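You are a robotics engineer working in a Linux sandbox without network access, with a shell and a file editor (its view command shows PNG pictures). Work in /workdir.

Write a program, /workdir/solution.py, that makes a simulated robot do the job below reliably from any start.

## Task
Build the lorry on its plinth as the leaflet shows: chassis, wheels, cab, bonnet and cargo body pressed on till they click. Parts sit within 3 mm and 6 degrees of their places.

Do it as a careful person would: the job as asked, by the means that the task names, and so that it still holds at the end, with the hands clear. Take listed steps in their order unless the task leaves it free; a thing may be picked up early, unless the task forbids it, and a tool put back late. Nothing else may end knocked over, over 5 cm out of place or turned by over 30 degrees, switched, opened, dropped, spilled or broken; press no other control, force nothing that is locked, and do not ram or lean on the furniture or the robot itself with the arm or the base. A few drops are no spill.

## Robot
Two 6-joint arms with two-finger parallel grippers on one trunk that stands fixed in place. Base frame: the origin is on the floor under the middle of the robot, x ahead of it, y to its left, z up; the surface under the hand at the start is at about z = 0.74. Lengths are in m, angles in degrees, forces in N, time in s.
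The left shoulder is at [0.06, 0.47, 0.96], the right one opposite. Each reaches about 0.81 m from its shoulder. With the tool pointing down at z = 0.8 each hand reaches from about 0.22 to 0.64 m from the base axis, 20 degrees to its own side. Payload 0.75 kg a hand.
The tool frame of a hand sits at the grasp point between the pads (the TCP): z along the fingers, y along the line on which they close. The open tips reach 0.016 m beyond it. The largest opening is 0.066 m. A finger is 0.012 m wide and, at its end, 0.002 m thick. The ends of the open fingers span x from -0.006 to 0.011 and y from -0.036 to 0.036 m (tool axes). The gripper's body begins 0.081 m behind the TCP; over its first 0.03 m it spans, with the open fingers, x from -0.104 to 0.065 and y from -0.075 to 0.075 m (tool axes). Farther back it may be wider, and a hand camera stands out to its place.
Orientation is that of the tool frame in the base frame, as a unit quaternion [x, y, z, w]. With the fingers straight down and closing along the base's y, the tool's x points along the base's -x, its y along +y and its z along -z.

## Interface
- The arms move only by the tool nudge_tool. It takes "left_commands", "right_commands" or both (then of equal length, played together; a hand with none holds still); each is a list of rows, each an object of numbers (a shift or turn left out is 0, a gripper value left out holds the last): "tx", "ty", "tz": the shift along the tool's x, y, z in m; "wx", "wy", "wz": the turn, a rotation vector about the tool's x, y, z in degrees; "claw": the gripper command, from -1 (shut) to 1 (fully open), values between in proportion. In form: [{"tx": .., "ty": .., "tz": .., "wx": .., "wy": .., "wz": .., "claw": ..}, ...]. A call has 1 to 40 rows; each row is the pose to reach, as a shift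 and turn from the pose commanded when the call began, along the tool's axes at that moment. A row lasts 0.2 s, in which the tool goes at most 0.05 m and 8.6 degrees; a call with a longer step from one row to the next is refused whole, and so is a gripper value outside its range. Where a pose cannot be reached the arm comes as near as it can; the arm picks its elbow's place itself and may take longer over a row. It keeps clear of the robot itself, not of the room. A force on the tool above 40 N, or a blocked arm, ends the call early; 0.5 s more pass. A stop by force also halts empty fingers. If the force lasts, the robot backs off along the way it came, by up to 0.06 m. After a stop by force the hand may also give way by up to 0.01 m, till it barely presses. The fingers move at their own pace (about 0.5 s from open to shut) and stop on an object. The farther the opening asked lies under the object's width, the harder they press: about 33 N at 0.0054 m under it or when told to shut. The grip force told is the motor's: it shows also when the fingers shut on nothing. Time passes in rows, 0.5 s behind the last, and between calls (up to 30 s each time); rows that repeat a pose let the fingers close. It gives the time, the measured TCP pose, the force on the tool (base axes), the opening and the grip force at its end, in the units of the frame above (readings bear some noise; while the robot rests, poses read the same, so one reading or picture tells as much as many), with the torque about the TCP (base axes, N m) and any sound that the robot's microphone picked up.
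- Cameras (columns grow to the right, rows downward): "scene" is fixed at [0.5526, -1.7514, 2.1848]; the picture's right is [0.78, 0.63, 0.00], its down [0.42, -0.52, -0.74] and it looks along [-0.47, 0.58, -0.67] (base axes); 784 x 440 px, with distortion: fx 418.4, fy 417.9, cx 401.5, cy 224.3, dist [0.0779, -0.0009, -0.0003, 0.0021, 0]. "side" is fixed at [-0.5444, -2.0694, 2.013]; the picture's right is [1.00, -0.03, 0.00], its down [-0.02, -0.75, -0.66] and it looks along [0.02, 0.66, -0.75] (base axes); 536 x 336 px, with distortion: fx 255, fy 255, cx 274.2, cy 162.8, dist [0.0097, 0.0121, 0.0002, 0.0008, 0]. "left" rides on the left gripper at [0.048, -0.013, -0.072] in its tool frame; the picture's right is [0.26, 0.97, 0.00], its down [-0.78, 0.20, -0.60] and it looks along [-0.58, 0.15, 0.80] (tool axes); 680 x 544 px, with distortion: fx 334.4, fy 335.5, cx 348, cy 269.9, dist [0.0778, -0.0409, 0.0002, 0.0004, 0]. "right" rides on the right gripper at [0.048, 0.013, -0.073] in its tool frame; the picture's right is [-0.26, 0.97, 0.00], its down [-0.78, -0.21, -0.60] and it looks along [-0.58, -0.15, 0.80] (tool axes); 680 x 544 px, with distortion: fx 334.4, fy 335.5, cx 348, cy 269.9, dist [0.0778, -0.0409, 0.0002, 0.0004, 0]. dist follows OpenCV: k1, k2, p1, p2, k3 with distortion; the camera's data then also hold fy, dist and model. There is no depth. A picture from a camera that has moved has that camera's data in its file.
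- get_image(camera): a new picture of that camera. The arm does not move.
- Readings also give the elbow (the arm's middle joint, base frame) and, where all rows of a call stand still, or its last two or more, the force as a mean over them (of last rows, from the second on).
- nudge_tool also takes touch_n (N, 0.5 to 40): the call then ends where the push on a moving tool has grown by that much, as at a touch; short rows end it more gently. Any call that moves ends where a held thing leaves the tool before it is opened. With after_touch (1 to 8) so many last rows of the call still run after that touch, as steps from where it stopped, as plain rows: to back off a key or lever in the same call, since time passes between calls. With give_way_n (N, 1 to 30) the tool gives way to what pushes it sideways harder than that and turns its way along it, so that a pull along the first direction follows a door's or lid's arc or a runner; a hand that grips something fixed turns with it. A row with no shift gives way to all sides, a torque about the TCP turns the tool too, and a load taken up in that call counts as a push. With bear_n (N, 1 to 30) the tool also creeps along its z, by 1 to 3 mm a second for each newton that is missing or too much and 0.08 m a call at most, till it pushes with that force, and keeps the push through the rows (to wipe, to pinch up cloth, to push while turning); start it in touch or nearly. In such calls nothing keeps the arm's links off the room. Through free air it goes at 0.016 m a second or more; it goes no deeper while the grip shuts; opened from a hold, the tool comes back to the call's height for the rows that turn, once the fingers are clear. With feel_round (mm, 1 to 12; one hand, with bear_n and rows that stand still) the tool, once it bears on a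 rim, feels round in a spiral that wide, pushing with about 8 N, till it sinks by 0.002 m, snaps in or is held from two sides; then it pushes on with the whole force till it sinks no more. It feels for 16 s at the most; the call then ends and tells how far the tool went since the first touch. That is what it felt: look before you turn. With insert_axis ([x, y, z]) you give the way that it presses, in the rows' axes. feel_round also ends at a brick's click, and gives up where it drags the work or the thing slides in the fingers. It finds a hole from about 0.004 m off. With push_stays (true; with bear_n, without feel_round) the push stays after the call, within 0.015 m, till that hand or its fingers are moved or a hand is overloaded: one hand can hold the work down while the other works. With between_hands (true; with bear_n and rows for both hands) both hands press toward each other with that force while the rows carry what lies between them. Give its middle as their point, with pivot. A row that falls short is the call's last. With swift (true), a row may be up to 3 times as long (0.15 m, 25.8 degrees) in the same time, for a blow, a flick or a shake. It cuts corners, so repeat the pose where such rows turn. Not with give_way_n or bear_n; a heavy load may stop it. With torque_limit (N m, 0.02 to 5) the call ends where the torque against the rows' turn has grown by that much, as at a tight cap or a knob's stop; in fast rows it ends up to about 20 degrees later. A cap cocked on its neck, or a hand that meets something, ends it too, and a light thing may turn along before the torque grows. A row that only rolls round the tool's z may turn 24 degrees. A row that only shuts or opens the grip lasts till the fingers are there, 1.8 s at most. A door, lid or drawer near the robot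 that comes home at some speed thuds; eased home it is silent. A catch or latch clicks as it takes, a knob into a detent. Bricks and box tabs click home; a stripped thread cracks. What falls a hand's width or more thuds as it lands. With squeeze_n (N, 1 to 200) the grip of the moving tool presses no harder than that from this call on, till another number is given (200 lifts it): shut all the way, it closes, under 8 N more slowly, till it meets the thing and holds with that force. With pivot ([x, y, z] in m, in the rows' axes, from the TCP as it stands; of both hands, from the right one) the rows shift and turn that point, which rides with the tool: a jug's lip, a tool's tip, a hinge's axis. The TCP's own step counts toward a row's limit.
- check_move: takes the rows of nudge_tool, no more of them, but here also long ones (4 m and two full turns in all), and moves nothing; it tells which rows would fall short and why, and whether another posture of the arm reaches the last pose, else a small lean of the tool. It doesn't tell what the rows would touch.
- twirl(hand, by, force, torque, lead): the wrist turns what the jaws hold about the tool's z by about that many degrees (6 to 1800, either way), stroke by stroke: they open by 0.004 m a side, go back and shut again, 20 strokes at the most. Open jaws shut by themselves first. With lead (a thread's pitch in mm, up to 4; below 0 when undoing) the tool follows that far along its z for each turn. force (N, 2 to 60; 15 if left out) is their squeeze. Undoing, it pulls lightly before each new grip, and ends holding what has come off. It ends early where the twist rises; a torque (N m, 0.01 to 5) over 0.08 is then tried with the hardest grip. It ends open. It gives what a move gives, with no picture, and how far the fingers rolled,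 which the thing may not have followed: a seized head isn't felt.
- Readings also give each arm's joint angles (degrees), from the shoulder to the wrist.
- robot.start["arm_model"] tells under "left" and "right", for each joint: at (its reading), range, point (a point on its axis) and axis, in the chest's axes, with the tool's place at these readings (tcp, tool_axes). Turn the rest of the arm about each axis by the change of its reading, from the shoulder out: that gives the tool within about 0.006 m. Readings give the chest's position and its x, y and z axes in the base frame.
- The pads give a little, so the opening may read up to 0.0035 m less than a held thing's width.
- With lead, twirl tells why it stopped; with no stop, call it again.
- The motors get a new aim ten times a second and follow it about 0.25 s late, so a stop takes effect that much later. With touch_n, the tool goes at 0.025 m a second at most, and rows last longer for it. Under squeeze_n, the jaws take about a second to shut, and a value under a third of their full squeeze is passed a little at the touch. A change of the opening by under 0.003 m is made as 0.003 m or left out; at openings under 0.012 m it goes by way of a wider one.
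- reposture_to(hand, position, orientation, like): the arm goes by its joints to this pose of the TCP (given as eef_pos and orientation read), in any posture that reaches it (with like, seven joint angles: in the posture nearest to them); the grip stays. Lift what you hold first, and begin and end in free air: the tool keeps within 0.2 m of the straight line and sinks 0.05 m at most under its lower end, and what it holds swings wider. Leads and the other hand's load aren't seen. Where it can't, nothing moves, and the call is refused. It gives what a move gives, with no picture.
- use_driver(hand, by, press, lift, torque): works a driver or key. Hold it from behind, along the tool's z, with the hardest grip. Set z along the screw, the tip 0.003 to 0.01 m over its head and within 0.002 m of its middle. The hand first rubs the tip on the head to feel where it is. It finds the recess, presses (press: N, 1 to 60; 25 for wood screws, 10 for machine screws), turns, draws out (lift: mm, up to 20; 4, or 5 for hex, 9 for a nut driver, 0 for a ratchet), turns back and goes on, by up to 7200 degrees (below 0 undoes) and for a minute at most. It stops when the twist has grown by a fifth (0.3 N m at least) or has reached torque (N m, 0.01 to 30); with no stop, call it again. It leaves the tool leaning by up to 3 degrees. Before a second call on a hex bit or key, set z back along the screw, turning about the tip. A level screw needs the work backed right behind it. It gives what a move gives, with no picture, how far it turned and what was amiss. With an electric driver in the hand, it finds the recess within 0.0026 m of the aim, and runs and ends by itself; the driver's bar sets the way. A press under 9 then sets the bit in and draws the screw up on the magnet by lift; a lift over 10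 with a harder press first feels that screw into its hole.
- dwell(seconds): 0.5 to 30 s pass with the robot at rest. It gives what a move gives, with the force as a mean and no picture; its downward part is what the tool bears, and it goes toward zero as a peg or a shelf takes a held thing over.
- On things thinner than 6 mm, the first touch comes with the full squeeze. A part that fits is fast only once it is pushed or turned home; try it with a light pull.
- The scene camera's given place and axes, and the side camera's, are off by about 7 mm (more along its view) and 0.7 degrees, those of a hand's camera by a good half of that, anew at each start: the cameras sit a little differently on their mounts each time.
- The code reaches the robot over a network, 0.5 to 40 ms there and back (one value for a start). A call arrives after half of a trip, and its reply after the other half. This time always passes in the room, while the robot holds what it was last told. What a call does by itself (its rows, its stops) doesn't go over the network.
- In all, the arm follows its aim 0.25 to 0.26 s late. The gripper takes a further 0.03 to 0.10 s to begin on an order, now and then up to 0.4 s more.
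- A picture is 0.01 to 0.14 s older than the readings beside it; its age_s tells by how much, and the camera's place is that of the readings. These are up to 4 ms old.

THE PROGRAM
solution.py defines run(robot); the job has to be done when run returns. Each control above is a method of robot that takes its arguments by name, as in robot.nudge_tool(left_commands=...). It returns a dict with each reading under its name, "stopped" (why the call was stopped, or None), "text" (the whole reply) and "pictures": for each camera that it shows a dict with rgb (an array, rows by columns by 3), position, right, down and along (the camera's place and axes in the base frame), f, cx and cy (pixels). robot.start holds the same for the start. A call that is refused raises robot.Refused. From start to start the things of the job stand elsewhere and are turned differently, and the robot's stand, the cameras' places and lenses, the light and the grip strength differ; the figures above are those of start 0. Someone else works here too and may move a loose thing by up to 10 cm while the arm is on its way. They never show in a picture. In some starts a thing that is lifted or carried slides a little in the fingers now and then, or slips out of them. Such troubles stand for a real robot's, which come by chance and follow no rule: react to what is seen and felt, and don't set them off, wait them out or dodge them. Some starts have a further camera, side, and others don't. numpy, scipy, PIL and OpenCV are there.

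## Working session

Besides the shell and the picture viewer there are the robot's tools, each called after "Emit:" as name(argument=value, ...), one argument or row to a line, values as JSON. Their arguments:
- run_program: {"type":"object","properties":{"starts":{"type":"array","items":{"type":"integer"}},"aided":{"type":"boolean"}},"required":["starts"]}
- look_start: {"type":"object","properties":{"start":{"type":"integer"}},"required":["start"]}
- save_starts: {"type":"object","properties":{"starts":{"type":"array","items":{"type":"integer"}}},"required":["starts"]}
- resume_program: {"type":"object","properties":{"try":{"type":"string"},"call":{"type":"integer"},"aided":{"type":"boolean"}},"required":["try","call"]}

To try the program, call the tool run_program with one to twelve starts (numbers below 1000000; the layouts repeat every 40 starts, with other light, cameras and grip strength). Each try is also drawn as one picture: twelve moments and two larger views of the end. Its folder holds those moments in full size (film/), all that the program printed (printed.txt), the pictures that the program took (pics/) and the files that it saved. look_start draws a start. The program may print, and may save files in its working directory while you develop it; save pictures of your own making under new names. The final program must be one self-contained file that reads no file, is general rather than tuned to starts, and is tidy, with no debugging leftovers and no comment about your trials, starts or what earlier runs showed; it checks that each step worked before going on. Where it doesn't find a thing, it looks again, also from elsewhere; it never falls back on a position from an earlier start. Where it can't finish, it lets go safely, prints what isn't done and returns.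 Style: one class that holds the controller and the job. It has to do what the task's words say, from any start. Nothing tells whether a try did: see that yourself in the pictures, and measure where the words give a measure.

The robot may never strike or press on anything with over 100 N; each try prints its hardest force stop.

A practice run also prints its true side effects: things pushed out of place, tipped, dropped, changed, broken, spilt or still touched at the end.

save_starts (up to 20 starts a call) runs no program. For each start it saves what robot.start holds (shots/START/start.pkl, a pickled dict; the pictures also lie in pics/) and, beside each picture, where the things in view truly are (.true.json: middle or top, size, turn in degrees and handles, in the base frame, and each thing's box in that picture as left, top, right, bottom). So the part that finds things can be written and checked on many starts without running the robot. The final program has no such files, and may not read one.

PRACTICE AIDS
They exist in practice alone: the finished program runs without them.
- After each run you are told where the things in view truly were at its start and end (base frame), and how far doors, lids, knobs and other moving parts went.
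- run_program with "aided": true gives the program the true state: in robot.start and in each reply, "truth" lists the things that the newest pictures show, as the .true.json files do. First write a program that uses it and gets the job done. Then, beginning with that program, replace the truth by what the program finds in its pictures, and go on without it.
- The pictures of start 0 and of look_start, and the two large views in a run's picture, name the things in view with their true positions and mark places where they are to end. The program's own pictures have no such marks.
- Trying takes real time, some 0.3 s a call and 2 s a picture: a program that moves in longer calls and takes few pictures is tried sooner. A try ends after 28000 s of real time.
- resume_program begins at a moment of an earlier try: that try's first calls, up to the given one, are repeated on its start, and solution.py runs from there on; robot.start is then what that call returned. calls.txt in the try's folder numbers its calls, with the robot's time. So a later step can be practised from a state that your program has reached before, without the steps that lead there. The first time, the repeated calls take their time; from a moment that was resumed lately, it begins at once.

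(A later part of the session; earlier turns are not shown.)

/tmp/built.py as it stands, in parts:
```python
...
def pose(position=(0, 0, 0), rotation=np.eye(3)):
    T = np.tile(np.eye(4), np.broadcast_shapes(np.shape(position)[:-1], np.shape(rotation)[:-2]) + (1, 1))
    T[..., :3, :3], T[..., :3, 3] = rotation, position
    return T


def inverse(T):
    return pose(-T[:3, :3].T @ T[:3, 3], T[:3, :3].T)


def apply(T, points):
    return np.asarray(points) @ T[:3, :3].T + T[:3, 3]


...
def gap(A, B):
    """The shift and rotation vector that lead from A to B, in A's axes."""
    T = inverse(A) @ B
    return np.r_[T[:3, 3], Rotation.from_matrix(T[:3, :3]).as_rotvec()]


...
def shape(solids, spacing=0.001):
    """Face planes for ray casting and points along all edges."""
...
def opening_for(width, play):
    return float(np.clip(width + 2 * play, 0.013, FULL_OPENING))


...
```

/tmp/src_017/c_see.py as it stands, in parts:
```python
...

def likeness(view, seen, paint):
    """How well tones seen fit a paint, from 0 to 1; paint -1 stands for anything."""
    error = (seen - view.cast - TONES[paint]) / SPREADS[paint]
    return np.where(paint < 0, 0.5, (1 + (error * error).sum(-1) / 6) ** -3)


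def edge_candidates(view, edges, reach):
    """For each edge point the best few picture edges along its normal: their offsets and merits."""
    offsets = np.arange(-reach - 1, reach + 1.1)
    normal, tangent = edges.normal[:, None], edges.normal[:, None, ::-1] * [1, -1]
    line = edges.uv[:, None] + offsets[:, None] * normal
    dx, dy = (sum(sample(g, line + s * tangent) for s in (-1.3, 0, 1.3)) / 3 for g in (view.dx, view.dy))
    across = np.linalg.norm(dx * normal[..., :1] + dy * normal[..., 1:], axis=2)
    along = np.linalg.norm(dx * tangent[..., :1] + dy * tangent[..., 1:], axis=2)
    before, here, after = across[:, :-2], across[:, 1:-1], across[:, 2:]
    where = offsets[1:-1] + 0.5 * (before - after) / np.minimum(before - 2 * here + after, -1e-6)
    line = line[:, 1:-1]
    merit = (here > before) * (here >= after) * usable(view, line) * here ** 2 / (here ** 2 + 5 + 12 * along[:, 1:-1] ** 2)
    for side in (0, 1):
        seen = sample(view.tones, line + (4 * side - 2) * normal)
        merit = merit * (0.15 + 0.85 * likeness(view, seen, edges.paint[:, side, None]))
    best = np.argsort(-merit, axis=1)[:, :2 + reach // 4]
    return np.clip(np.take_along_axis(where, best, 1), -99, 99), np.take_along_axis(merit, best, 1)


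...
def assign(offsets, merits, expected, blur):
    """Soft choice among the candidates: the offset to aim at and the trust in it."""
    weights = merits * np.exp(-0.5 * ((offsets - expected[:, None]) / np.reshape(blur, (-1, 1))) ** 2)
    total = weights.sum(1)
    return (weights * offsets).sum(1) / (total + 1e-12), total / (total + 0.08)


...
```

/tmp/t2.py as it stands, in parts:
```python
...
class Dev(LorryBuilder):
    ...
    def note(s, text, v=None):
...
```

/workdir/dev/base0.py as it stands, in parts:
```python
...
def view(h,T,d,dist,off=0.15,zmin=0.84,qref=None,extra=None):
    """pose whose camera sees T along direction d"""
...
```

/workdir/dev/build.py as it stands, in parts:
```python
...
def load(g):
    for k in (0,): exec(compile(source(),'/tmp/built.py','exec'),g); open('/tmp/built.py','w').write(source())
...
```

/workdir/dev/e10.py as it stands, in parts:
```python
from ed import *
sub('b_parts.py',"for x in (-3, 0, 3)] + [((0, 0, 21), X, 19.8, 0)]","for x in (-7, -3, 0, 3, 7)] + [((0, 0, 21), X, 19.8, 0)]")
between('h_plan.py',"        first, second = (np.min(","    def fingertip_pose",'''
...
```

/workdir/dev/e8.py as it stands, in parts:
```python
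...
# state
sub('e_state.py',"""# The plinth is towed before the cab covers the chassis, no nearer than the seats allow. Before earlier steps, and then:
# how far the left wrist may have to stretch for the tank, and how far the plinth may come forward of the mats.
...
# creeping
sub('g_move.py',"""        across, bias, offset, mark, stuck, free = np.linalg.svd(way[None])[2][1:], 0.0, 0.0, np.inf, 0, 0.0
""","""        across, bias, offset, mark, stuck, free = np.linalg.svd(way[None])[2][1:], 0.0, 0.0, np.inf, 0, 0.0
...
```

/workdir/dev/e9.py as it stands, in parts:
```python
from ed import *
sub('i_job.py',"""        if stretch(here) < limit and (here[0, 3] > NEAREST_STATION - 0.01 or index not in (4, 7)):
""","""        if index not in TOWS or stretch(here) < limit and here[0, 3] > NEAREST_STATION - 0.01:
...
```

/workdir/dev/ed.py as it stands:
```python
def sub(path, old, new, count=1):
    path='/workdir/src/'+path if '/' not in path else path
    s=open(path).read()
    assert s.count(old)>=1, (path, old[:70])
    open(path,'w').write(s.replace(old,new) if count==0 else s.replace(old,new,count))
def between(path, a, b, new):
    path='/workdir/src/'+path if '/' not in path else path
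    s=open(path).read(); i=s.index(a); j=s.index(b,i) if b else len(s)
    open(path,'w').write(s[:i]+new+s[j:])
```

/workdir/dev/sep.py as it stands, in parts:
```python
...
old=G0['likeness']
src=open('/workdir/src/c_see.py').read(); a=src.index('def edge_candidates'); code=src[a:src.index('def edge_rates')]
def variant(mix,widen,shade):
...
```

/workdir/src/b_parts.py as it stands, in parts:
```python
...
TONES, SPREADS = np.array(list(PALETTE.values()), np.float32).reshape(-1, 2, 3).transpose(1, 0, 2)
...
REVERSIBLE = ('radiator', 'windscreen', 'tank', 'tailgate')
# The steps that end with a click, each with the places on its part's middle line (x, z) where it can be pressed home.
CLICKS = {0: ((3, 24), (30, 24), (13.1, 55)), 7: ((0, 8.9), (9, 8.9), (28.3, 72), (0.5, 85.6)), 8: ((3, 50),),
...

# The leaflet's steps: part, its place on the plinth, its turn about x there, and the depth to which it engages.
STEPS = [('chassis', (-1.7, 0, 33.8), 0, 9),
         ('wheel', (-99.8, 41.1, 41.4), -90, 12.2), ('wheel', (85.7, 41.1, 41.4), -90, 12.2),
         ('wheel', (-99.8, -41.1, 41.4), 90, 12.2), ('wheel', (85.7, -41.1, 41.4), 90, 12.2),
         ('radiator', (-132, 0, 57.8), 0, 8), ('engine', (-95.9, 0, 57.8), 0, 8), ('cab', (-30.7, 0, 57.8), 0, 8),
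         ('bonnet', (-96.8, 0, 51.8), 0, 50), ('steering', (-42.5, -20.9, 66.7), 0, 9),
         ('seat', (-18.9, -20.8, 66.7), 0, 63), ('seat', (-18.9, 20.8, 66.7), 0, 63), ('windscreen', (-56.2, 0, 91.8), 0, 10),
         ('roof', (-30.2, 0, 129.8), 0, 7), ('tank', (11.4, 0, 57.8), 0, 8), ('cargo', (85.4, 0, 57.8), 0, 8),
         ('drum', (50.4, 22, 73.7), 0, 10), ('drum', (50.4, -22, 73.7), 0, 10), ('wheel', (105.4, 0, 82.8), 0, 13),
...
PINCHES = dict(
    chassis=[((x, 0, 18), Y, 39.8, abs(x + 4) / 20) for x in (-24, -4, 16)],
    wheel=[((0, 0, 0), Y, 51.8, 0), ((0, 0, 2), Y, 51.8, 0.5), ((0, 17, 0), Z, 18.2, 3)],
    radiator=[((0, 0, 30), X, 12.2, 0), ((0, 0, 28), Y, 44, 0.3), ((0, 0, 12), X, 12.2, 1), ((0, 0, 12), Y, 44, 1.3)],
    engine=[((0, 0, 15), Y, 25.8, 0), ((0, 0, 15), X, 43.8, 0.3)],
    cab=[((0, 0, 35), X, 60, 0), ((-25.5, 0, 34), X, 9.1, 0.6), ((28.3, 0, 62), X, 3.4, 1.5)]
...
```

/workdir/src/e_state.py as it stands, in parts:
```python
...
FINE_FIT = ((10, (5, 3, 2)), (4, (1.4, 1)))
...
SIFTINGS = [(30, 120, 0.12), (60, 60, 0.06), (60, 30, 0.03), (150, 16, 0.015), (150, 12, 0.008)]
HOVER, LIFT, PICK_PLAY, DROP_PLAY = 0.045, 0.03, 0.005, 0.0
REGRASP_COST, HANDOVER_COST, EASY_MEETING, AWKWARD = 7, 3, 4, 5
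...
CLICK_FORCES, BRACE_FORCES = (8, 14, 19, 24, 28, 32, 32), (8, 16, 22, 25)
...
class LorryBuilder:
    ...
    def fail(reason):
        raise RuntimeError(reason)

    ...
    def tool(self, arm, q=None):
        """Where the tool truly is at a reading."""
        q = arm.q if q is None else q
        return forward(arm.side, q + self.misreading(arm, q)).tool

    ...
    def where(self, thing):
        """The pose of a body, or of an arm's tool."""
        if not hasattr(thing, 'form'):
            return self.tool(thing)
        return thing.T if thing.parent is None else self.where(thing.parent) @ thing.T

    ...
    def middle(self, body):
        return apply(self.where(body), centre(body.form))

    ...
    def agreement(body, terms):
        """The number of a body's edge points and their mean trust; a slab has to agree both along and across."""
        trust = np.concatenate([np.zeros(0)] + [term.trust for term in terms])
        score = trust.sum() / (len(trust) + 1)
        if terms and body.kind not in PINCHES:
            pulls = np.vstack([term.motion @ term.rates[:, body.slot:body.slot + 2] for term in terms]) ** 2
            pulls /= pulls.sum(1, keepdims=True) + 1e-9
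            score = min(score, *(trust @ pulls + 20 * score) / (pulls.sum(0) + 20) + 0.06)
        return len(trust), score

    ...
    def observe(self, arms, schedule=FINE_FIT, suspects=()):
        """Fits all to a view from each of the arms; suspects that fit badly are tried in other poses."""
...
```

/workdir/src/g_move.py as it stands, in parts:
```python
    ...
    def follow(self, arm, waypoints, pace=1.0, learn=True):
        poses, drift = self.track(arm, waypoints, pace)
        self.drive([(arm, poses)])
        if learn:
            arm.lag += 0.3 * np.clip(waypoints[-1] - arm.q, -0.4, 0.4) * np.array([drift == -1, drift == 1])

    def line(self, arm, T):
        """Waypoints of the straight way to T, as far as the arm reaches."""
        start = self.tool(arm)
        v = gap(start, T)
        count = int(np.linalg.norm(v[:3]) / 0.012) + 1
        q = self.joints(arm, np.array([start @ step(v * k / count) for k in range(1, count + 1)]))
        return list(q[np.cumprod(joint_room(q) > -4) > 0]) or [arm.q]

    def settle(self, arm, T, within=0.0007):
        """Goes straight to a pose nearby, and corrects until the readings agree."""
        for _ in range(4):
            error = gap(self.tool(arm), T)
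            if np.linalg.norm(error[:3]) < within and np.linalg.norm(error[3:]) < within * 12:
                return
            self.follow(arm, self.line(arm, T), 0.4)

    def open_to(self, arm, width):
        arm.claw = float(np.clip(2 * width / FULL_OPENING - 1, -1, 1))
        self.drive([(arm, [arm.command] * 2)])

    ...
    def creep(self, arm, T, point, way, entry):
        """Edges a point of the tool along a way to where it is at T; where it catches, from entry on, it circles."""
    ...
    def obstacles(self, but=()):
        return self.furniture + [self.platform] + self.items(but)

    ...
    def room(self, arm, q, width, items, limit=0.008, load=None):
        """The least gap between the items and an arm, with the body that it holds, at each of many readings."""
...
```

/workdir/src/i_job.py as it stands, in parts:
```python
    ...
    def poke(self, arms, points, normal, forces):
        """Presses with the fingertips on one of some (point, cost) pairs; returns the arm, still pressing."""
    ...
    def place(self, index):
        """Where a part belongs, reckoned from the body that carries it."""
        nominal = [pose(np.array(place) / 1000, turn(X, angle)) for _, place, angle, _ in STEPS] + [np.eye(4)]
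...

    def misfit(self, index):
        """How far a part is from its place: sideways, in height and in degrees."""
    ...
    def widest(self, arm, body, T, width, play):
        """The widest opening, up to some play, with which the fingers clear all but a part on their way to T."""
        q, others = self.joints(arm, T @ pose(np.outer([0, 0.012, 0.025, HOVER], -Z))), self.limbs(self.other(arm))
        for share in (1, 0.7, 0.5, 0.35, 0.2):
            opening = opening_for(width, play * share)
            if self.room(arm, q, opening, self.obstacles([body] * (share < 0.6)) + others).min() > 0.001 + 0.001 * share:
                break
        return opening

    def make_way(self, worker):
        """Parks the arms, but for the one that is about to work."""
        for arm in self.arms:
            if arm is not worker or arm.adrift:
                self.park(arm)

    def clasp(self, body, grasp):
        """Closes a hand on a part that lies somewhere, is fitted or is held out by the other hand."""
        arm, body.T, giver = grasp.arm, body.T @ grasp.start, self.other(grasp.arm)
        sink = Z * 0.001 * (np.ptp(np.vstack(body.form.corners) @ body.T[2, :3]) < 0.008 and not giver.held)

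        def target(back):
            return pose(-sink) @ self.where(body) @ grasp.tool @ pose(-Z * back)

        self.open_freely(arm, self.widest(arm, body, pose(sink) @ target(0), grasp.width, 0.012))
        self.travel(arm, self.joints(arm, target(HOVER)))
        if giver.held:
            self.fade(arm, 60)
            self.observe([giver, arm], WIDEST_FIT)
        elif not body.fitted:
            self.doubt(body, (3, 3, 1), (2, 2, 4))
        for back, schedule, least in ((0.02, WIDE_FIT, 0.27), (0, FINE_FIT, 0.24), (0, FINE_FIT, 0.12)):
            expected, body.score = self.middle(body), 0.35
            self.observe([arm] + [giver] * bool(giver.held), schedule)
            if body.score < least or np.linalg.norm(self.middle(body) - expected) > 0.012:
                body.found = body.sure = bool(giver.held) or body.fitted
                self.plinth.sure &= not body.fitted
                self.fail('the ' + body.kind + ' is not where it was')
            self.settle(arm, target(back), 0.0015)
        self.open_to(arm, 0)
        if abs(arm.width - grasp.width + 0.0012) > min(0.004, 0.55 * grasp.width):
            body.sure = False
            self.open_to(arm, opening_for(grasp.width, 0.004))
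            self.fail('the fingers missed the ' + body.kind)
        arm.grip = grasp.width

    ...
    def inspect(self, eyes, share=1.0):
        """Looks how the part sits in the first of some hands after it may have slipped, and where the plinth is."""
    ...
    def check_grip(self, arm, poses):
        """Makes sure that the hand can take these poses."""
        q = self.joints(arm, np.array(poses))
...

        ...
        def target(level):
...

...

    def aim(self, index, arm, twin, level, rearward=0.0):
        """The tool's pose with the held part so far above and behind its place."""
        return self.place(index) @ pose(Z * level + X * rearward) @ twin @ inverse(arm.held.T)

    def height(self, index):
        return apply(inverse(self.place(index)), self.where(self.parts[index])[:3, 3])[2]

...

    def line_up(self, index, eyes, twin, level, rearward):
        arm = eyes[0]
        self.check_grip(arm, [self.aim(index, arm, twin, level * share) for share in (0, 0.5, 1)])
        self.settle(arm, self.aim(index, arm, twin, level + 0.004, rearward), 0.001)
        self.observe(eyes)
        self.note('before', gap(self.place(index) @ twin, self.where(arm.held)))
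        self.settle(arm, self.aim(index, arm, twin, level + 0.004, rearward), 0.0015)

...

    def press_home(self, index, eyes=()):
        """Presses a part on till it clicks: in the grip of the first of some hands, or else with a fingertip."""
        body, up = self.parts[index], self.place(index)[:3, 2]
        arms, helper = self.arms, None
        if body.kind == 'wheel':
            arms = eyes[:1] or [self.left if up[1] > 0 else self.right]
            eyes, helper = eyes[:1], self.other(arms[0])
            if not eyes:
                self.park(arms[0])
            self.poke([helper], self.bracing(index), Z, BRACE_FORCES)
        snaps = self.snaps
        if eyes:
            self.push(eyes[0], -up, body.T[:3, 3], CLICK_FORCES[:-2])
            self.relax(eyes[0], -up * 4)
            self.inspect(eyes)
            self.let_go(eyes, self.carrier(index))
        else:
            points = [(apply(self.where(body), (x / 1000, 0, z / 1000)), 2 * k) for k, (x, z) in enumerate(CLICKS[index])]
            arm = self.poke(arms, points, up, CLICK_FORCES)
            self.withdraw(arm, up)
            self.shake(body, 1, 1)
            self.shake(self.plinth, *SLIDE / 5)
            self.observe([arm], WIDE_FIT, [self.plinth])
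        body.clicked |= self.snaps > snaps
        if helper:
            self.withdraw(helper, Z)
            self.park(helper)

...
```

```bash
cd /workdir && cat > /tmp/sepq.py <<'E'
import pickle,numpy as np
np.set_printoptions(precision=2,suppress=True,linewidth=200)
R=sum((pickle.load(open(f'/tmp/sep{k}.pkl','rb')) for k in (1,2)),[])
for kind in sorted({r[0] for r in R})+['all']:
    A=np.array([r[1] for r in R if kind in(r[0],'all')])
    print('%-10s n%3d'%(kind,len(A)),' | '.join('T %.2f %.2f F %.2f %.2f'%(*np.percentile(A[:,v,0],[10,50]),*np.nanpercentile(A[:,v,1],[50,90])) for v in range(A.shape[1])))
for v in range(A.shape[1]):
    t,f=A[:,v,0],A[:,v,1]; f=f[np.isfinite(f)]; print(v,'auc %.4f'%(t[:,None]>f).mean())
E
python3 /tmp/sepq.py
```

```text
bonnet     n 29 T 0.46 0.57 F 0.15 0.36 | T 0.51 0.61 F 0.16 0.40 | T 0.51 0.63 F 0.17 0.46 | T 0.53 0.64 F 0.19 0.50
cab        n 15 T 0.54 0.61 F 0.31 0.49 | T 0.57 0.64 F 0.33 0.57 | T 0.58 0.66 F 0.34 0.58 | T 0.59 0.67 F 0.35 0.60
cargo      n 58 T 0.10 0.55 F 0.13 0.37 | T 0.11 0.56 F 0.13 0.39 | T 0.12 0.59 F 0.14 0.40 | T 0.13 0.60 F 0.15 0.42
chassis    n  6 T 0.59 0.61 F 0.18 0.27 | T 0.59 0.62 F 0.19 0.28 | T 0.61 0.64 F 0.20 0.29 | T 0.62 0.65 F 0.23 0.29
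drum       n 30 T 0.11 0.64 F 0.06 0.14 | T 0.11 0.66 F 0.06 0.27 | T 0.11 0.67 F 0.06 0.28 | T 0.12 0.68 F 0.07 0.18
engine     n 11 T 0.44 0.53 F 0.10 0.29 | T 0.47 0.55 F 0.11 0.32 | T 0.50 0.56 F 0.13 0.35 | T 0.51 0.56 F 0.13 0.34
radiator   n  6 T 0.56 0.59 F 0.09 0.27 | T 0.62 0.63 F 0.10 0.28 | T 0.62 0.64 F 0.11 0.29 | T 0.63 0.65 F 0.12 0.30
roof       n 33 T 0.41 0.59 F 0.09 0.34 | T 0.44 0.63 F 0.09 0.35 | T 0.44 0.64 F 0.10 0.37 | T 0.45 0.64 F 0.12 0.39
seat       n 40 T 0.44 0.52 F 0.08 0.17 | T 0.46 0.55 F 0.08 0.17 | T 0.51 0.58 F 0.09 0.21 | T 0.52 0.58 F 0.10 0.24
steering   n 34 T 0.13 0.32 F 0.06 0.08 | T 0.15 0.39 F 0.06 0.09 | T 0.16 0.42 F 0.07 0.09 | T 0.18 0.46 F 0.08 0.11
tailgate   n  4 T 0.42 0.59 F 0.22 0.38 | T 0.45 0.63 F 0.33 0.39 | T 0.45 0.64 F 0.34 0.39 | T 0.47 0.65 F 0.20 0.40
tank       n 11 T 0.50 0.57 F 0.11 0.37 | T 0.50 0.58 F 0.10 0.39 | T 0.55 0.61 F 0.10 0.35 | T 0.56 0.62 F 0.10 0.37
wheel      n 37 T 0.44 0.55 F 0.10 0.22 | T 0.47 0.56 F 0.10 0.23 | T 0.49 0.59 F 0.11 0.26 | T 0.49 0.59 F 0.12 0.29
windscreen n  6 T 0.42 0.52 F 0.24 0.44 | T 0.47 0.58 F 0.26 0.52 | T 0.47 0.58 F 0.26 0.52 | T 0.49 0.62 F 0.27 0.53
all        n320 T 0.31 0.56 F 0.09 0.35 | T 0.36 0.58 F 0.09 0.38 | T 0.41 0.60 F 0.10 0.39 | T 0.43 0.61 F 0.11 0.41
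0 auc 0.9374
1 auc 0.9376
2 auc 0.9380
3 auc 0.9379
```

```bash
cd /workdir && grep -n "likeness\|slides_freely\|PASSAGES\|CLICKS\[" src/*.py | cut -c1-140; cat > /tmp/e1.py <<'E'
from ed import *
between('c_see.py','def likeness(','def edge_candidates','''def likeness(view, seen, paint, beside):
    """How well tones at an edge fit a paint, from 0 to 1, for all shade and blur; paint -1 stands for anything."""
    bleed = (TONES[beside] - TONES[paint]) * (beside >= 0)[..., None]
    error = (seen - view.cast - TONES[paint] - 0.2 * bleed) / np.hypot(SPREADS[paint], 0.25 * bleed)
    error[..., 0] = np.maximum(error[..., 0], 0.65 * error[..., 0])
    return np.where(paint < 0, 0.5, (1 + (error * error).sum(-1) / 6) ** -3)


''')
sub('c_see.py',"likeness(view, seen, edges.paint[:, side, None]))","likeness(view, seen, *edges.paint.T[[side, 1 - side], :, None]))")
sub('c_see.py',"total / (total + 0.08)","total / (total + 0.1)")
sub('e_state.py','''a slab has to agree both along and across."""''','''a long body has to agree both along and across."""''')
sub('e_state.py','''        if terms and body.kind not in PINCHES:
            pulls = np.vstack([term.motion @ term.rates[:, body.slot:body.slot + 2] for term in terms]) ** 2
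''','''        if terms and body.form.size > 0.15:
            pulls = np.vstack([term.motion @ term.rates[:, body.slot:body.slot + 3] for term in terms])
            pulls = (pulls @ body.T[:3, :2]) ** 2
''')
# parts
between('b_parts.py','# The steps that end with a click','# The leaflet\'s steps: part','''# The steps that end with a click, each with the places, on its part or on what that carries, to press it home.
CLICKS = {0: ((3, 0, 24), (30, 0, 24), (13.1, 0, 55), (29.1, 0, 72)), 8: ((3, 0, 50),),
          7: ((0, 0, 8.9), (9, 0, 8.9), (-9, 12, 8.9), (0.5, 0, 85.6)),
          15: ((0, 0, 15.9), (-18, 0, 15.9), (3, 0, 34.2)), **dict.fromkeys((1, 2, 3, 4), ((0, 0, 9.1),))}
# The steps whose parts first go down a narrow passage: its lower end, the pegs' depth and the shift to its middle.
PASSAGES = {8: (10, 6, 0, 0), 9: (15, 9, 5, 0), 10: (13, 9, 1.1, 5), 11: (13, 9, -1.5, -4), 14: (14, 8, 5, 0)}

''')
sub('b_parts.py',"('steering', (-42.5, -20.9, 66.7), 0, 9)","('steering', (-42.5, -20.9, 66.7), 0, 36)")
sub('b_parts.py',"('tank', (11.4, 0, 57.8), 0, 8)","('tank', (11.4, 0, 57.8), 0, 14)")
sub('i_job.py','''            points = [(apply(self.where(body), (x / 1000, 0, z / 1000)), 2 * k) for k, (x, z) in enumerate(CLICKS[index])]
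            arm = self.poke(arms, points, up, CLICK_FORCES)
''','''            points = apply(self.where(body), np.array(CLICKS[index]) / 1000)
            arm = self.poke(arms, [(point, 2 * k) for k, point in enumerate(points)], up, CLICK_FORCES)
''')
# settle
between('g_move.py','    def settle(','    def open_to','''    def settle(self, arm, T, within):
        """Goes straight to a pose nearby, and corrects until the readings agree; tells whether the way was free."""
        for rounds in range(4):
            off, turned = np.linalg.norm(gap(self.tool(arm), T).reshape(2, 3), axis=1)
            if off < within and turned < within * 12 or rounds > 1 and off > BLOCKED:
                break
            self.follow(arm, self.line(arm, T), 0.4)
        return np.linalg.norm(gap(self.tool(arm), T)[:3]) < BLOCKED

''')
sub('e_state.py',"HOVER, LIFT, PICK_PLAY, DROP_PLAY = 0.045, 0.03, 0.005, 0.0","HOVER, LIFT, PICK_PLAY, DROP_PLAY, BLOCKED = 0.045, 0.03, 0.005, 0.0, 0.0035")
# widest and clasp
between('i_job.py','        for share in (1, 0.7, 0.5, 0.35, 0.2):','    def make_way','''        shares = np.array([1, 0.7, 0.5, 0.35, 0.2])
        gaps = np.array([self.room(arm, q, opening_for(width, play * share), self.obstacles([body] * (share < 0.6)) + others).min()
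                         for share in shares.tolist()])
        return opening_for(width, play * shares[np.argmax(gaps > np.minimum(0.001 + 0.001 * shares, gaps.max() - 0.0002))])

''')
sub('i_job.py','''            self.settle(arm, target(back), 0.0015)
        self.open_to(arm, 0)''','''            if not self.settle(arm, target(back), 0.0015):
                body.sure = False
                self.fail('the fingers cannot get at the ' + body.kind)
        self.open_to(arm, 0)''')
# aim, hover, line_up, lower
between('i_job.py','    def aim(','    def height','''    def aim(self, index, arm, twin, level):
        """The tool's pose with the held part so far above its place, and in the middle of any passage there."""
        _, pegs, *shift = np.array(PASSAGES.get(index, (0,) * 4)) / 1000
        return self.place(index) @ pose(np.r_[np.multiply(shift, level > pegs + 0.0041), level]) @ twin @ inverse(arm.held.T)

''')
between('i_job.py','    def line_up(','    def press_home','''    def line_up(self, index, eyes, twin, level):
        """Brings the held part to just above a level over its place."""
        arm = eyes[0]
        self.check_grip(arm, [self.aim(index, arm, twin, level * share) for share in (0, 0.5, 1)])
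        free = self.settle(arm, self.aim(index, arm, twin, level + 0.004), 0.001)
        self.observe(eyes, FINE_FIT, [arm.held] * (arm.held.score > 0.3))
        self.note('before', gap(self.place(index) @ twin, self.where(arm.held)))
        if not free or arm.held.score < 0.17:
            self.fail('the ' + arm.held.kind + ' has caught on something')
        self.settle(arm, self.aim(index, arm, twin, level + 0.004), 0.0015)

    def lower(self, index, eyes, twin):
        """Takes the held part down any passage and then onto its pegs or into its slot, or till it clicks."""
        arm, body, snaps = eyes[0], self.parts[index], self.snaps
        depth, slack = STEPS[index][3] / 1000, 0.002 * (index in CLICKS)
        end, pegs, *shift = np.array(PASSAGES.get(index, (0, STEPS[index][3]))) / 1000
        stages = [(depth, end, (0.004,) * 3), (pegs, slack, (0.0025, 0.0035, max(pegs - slack - 0.003, 0.0035)))]
        for top, level, tolerances in stages[not end:]:
            for go, tolerance in enumerate(tolerances):
                if go or top == depth or any(shift):
                    self.line_up(index, eyes, twin, top)
                up = self.place(index)[:3, 2]
                self.creep(arm, self.aim(index, arm, twin, level), body.T[:3, 3], -up, top - level)
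                self.inspect(eyes, 0.5)
                self.note('crept', gap(self.place(index) @ twin, self.where(body)))
                body.clicked = index in CLICKS and self.snaps > snaps
                if body.clicked:
                    return
                if self.height(index) < level + tolerance:
                    break
                self.follow(arm, self.line(arm, pose(up * (top + 0.006 - self.height(index))) @ self.tool(arm)), 0.2, learn=False)
                self.inspect(eyes)
            else:
                self.fail('the ' + body.kind + ' does not go down')
        if slack and self.misfit(index)[2] > 4:
            self.follow(arm, self.line(arm, self.aim(index, arm, twin, self.height(index))), 0.2, learn=False)

''')
E
dev/py /tmp/e1.py; cat dev/ed.py
```

```text
src/b_parts.py:115:PASSAGES = {8: (10, 0, 6), 10: (20, 1.1, 9), 11: (20, -1.5, 9)}
src/c_see.py:72:def likeness(view, seen, paint):
src/c_see.py:92:        merit = merit * (0.15 + 0.85 * likeness(view, seen, edges.paint[:, side, None]))
src/i_job.py:50:    def slides_freely(self, slab, goal):
src/i_job.py:338:        end, rearward, pegs = np.array(PASSAGES.get(index, (0, 0, STEPS[index][3]))) / 1000
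src/i_job.py:377:            points = [(apply(self.where(body), (x / 1000, 0, z / 1000)), 2 * k) for k, (x, z) in enumerate(CLICKS[index])]
src/i_job.py:451:        station = next((T for T in stations if self.slides_freely(self.plinth, T)), here)
src/i_job.py:469:        if shift.any() and goal[0, 3] > mat.home[0, 3] - 0.1 and self.slides_freely(mat, goal):
def sub(path, old, new, count=1):
    path='/workdir/src/'+path if '/' not in path else path
    s=open(path).read()
    assert s.count(old)>=1, (path, old[:70])
    open(path,'w').write(s.replace(old,new) if count==0 else s.replace(old,new,count))
def between(path, a, b, new):
    path='/workdir/src/'+path if '/' not in path else path
    s=open(path).read(); i=s.index(a); j=s.index(b,i) if b else len(s)
    open(path,'w').write(s[:i]+new+s[j:])
```

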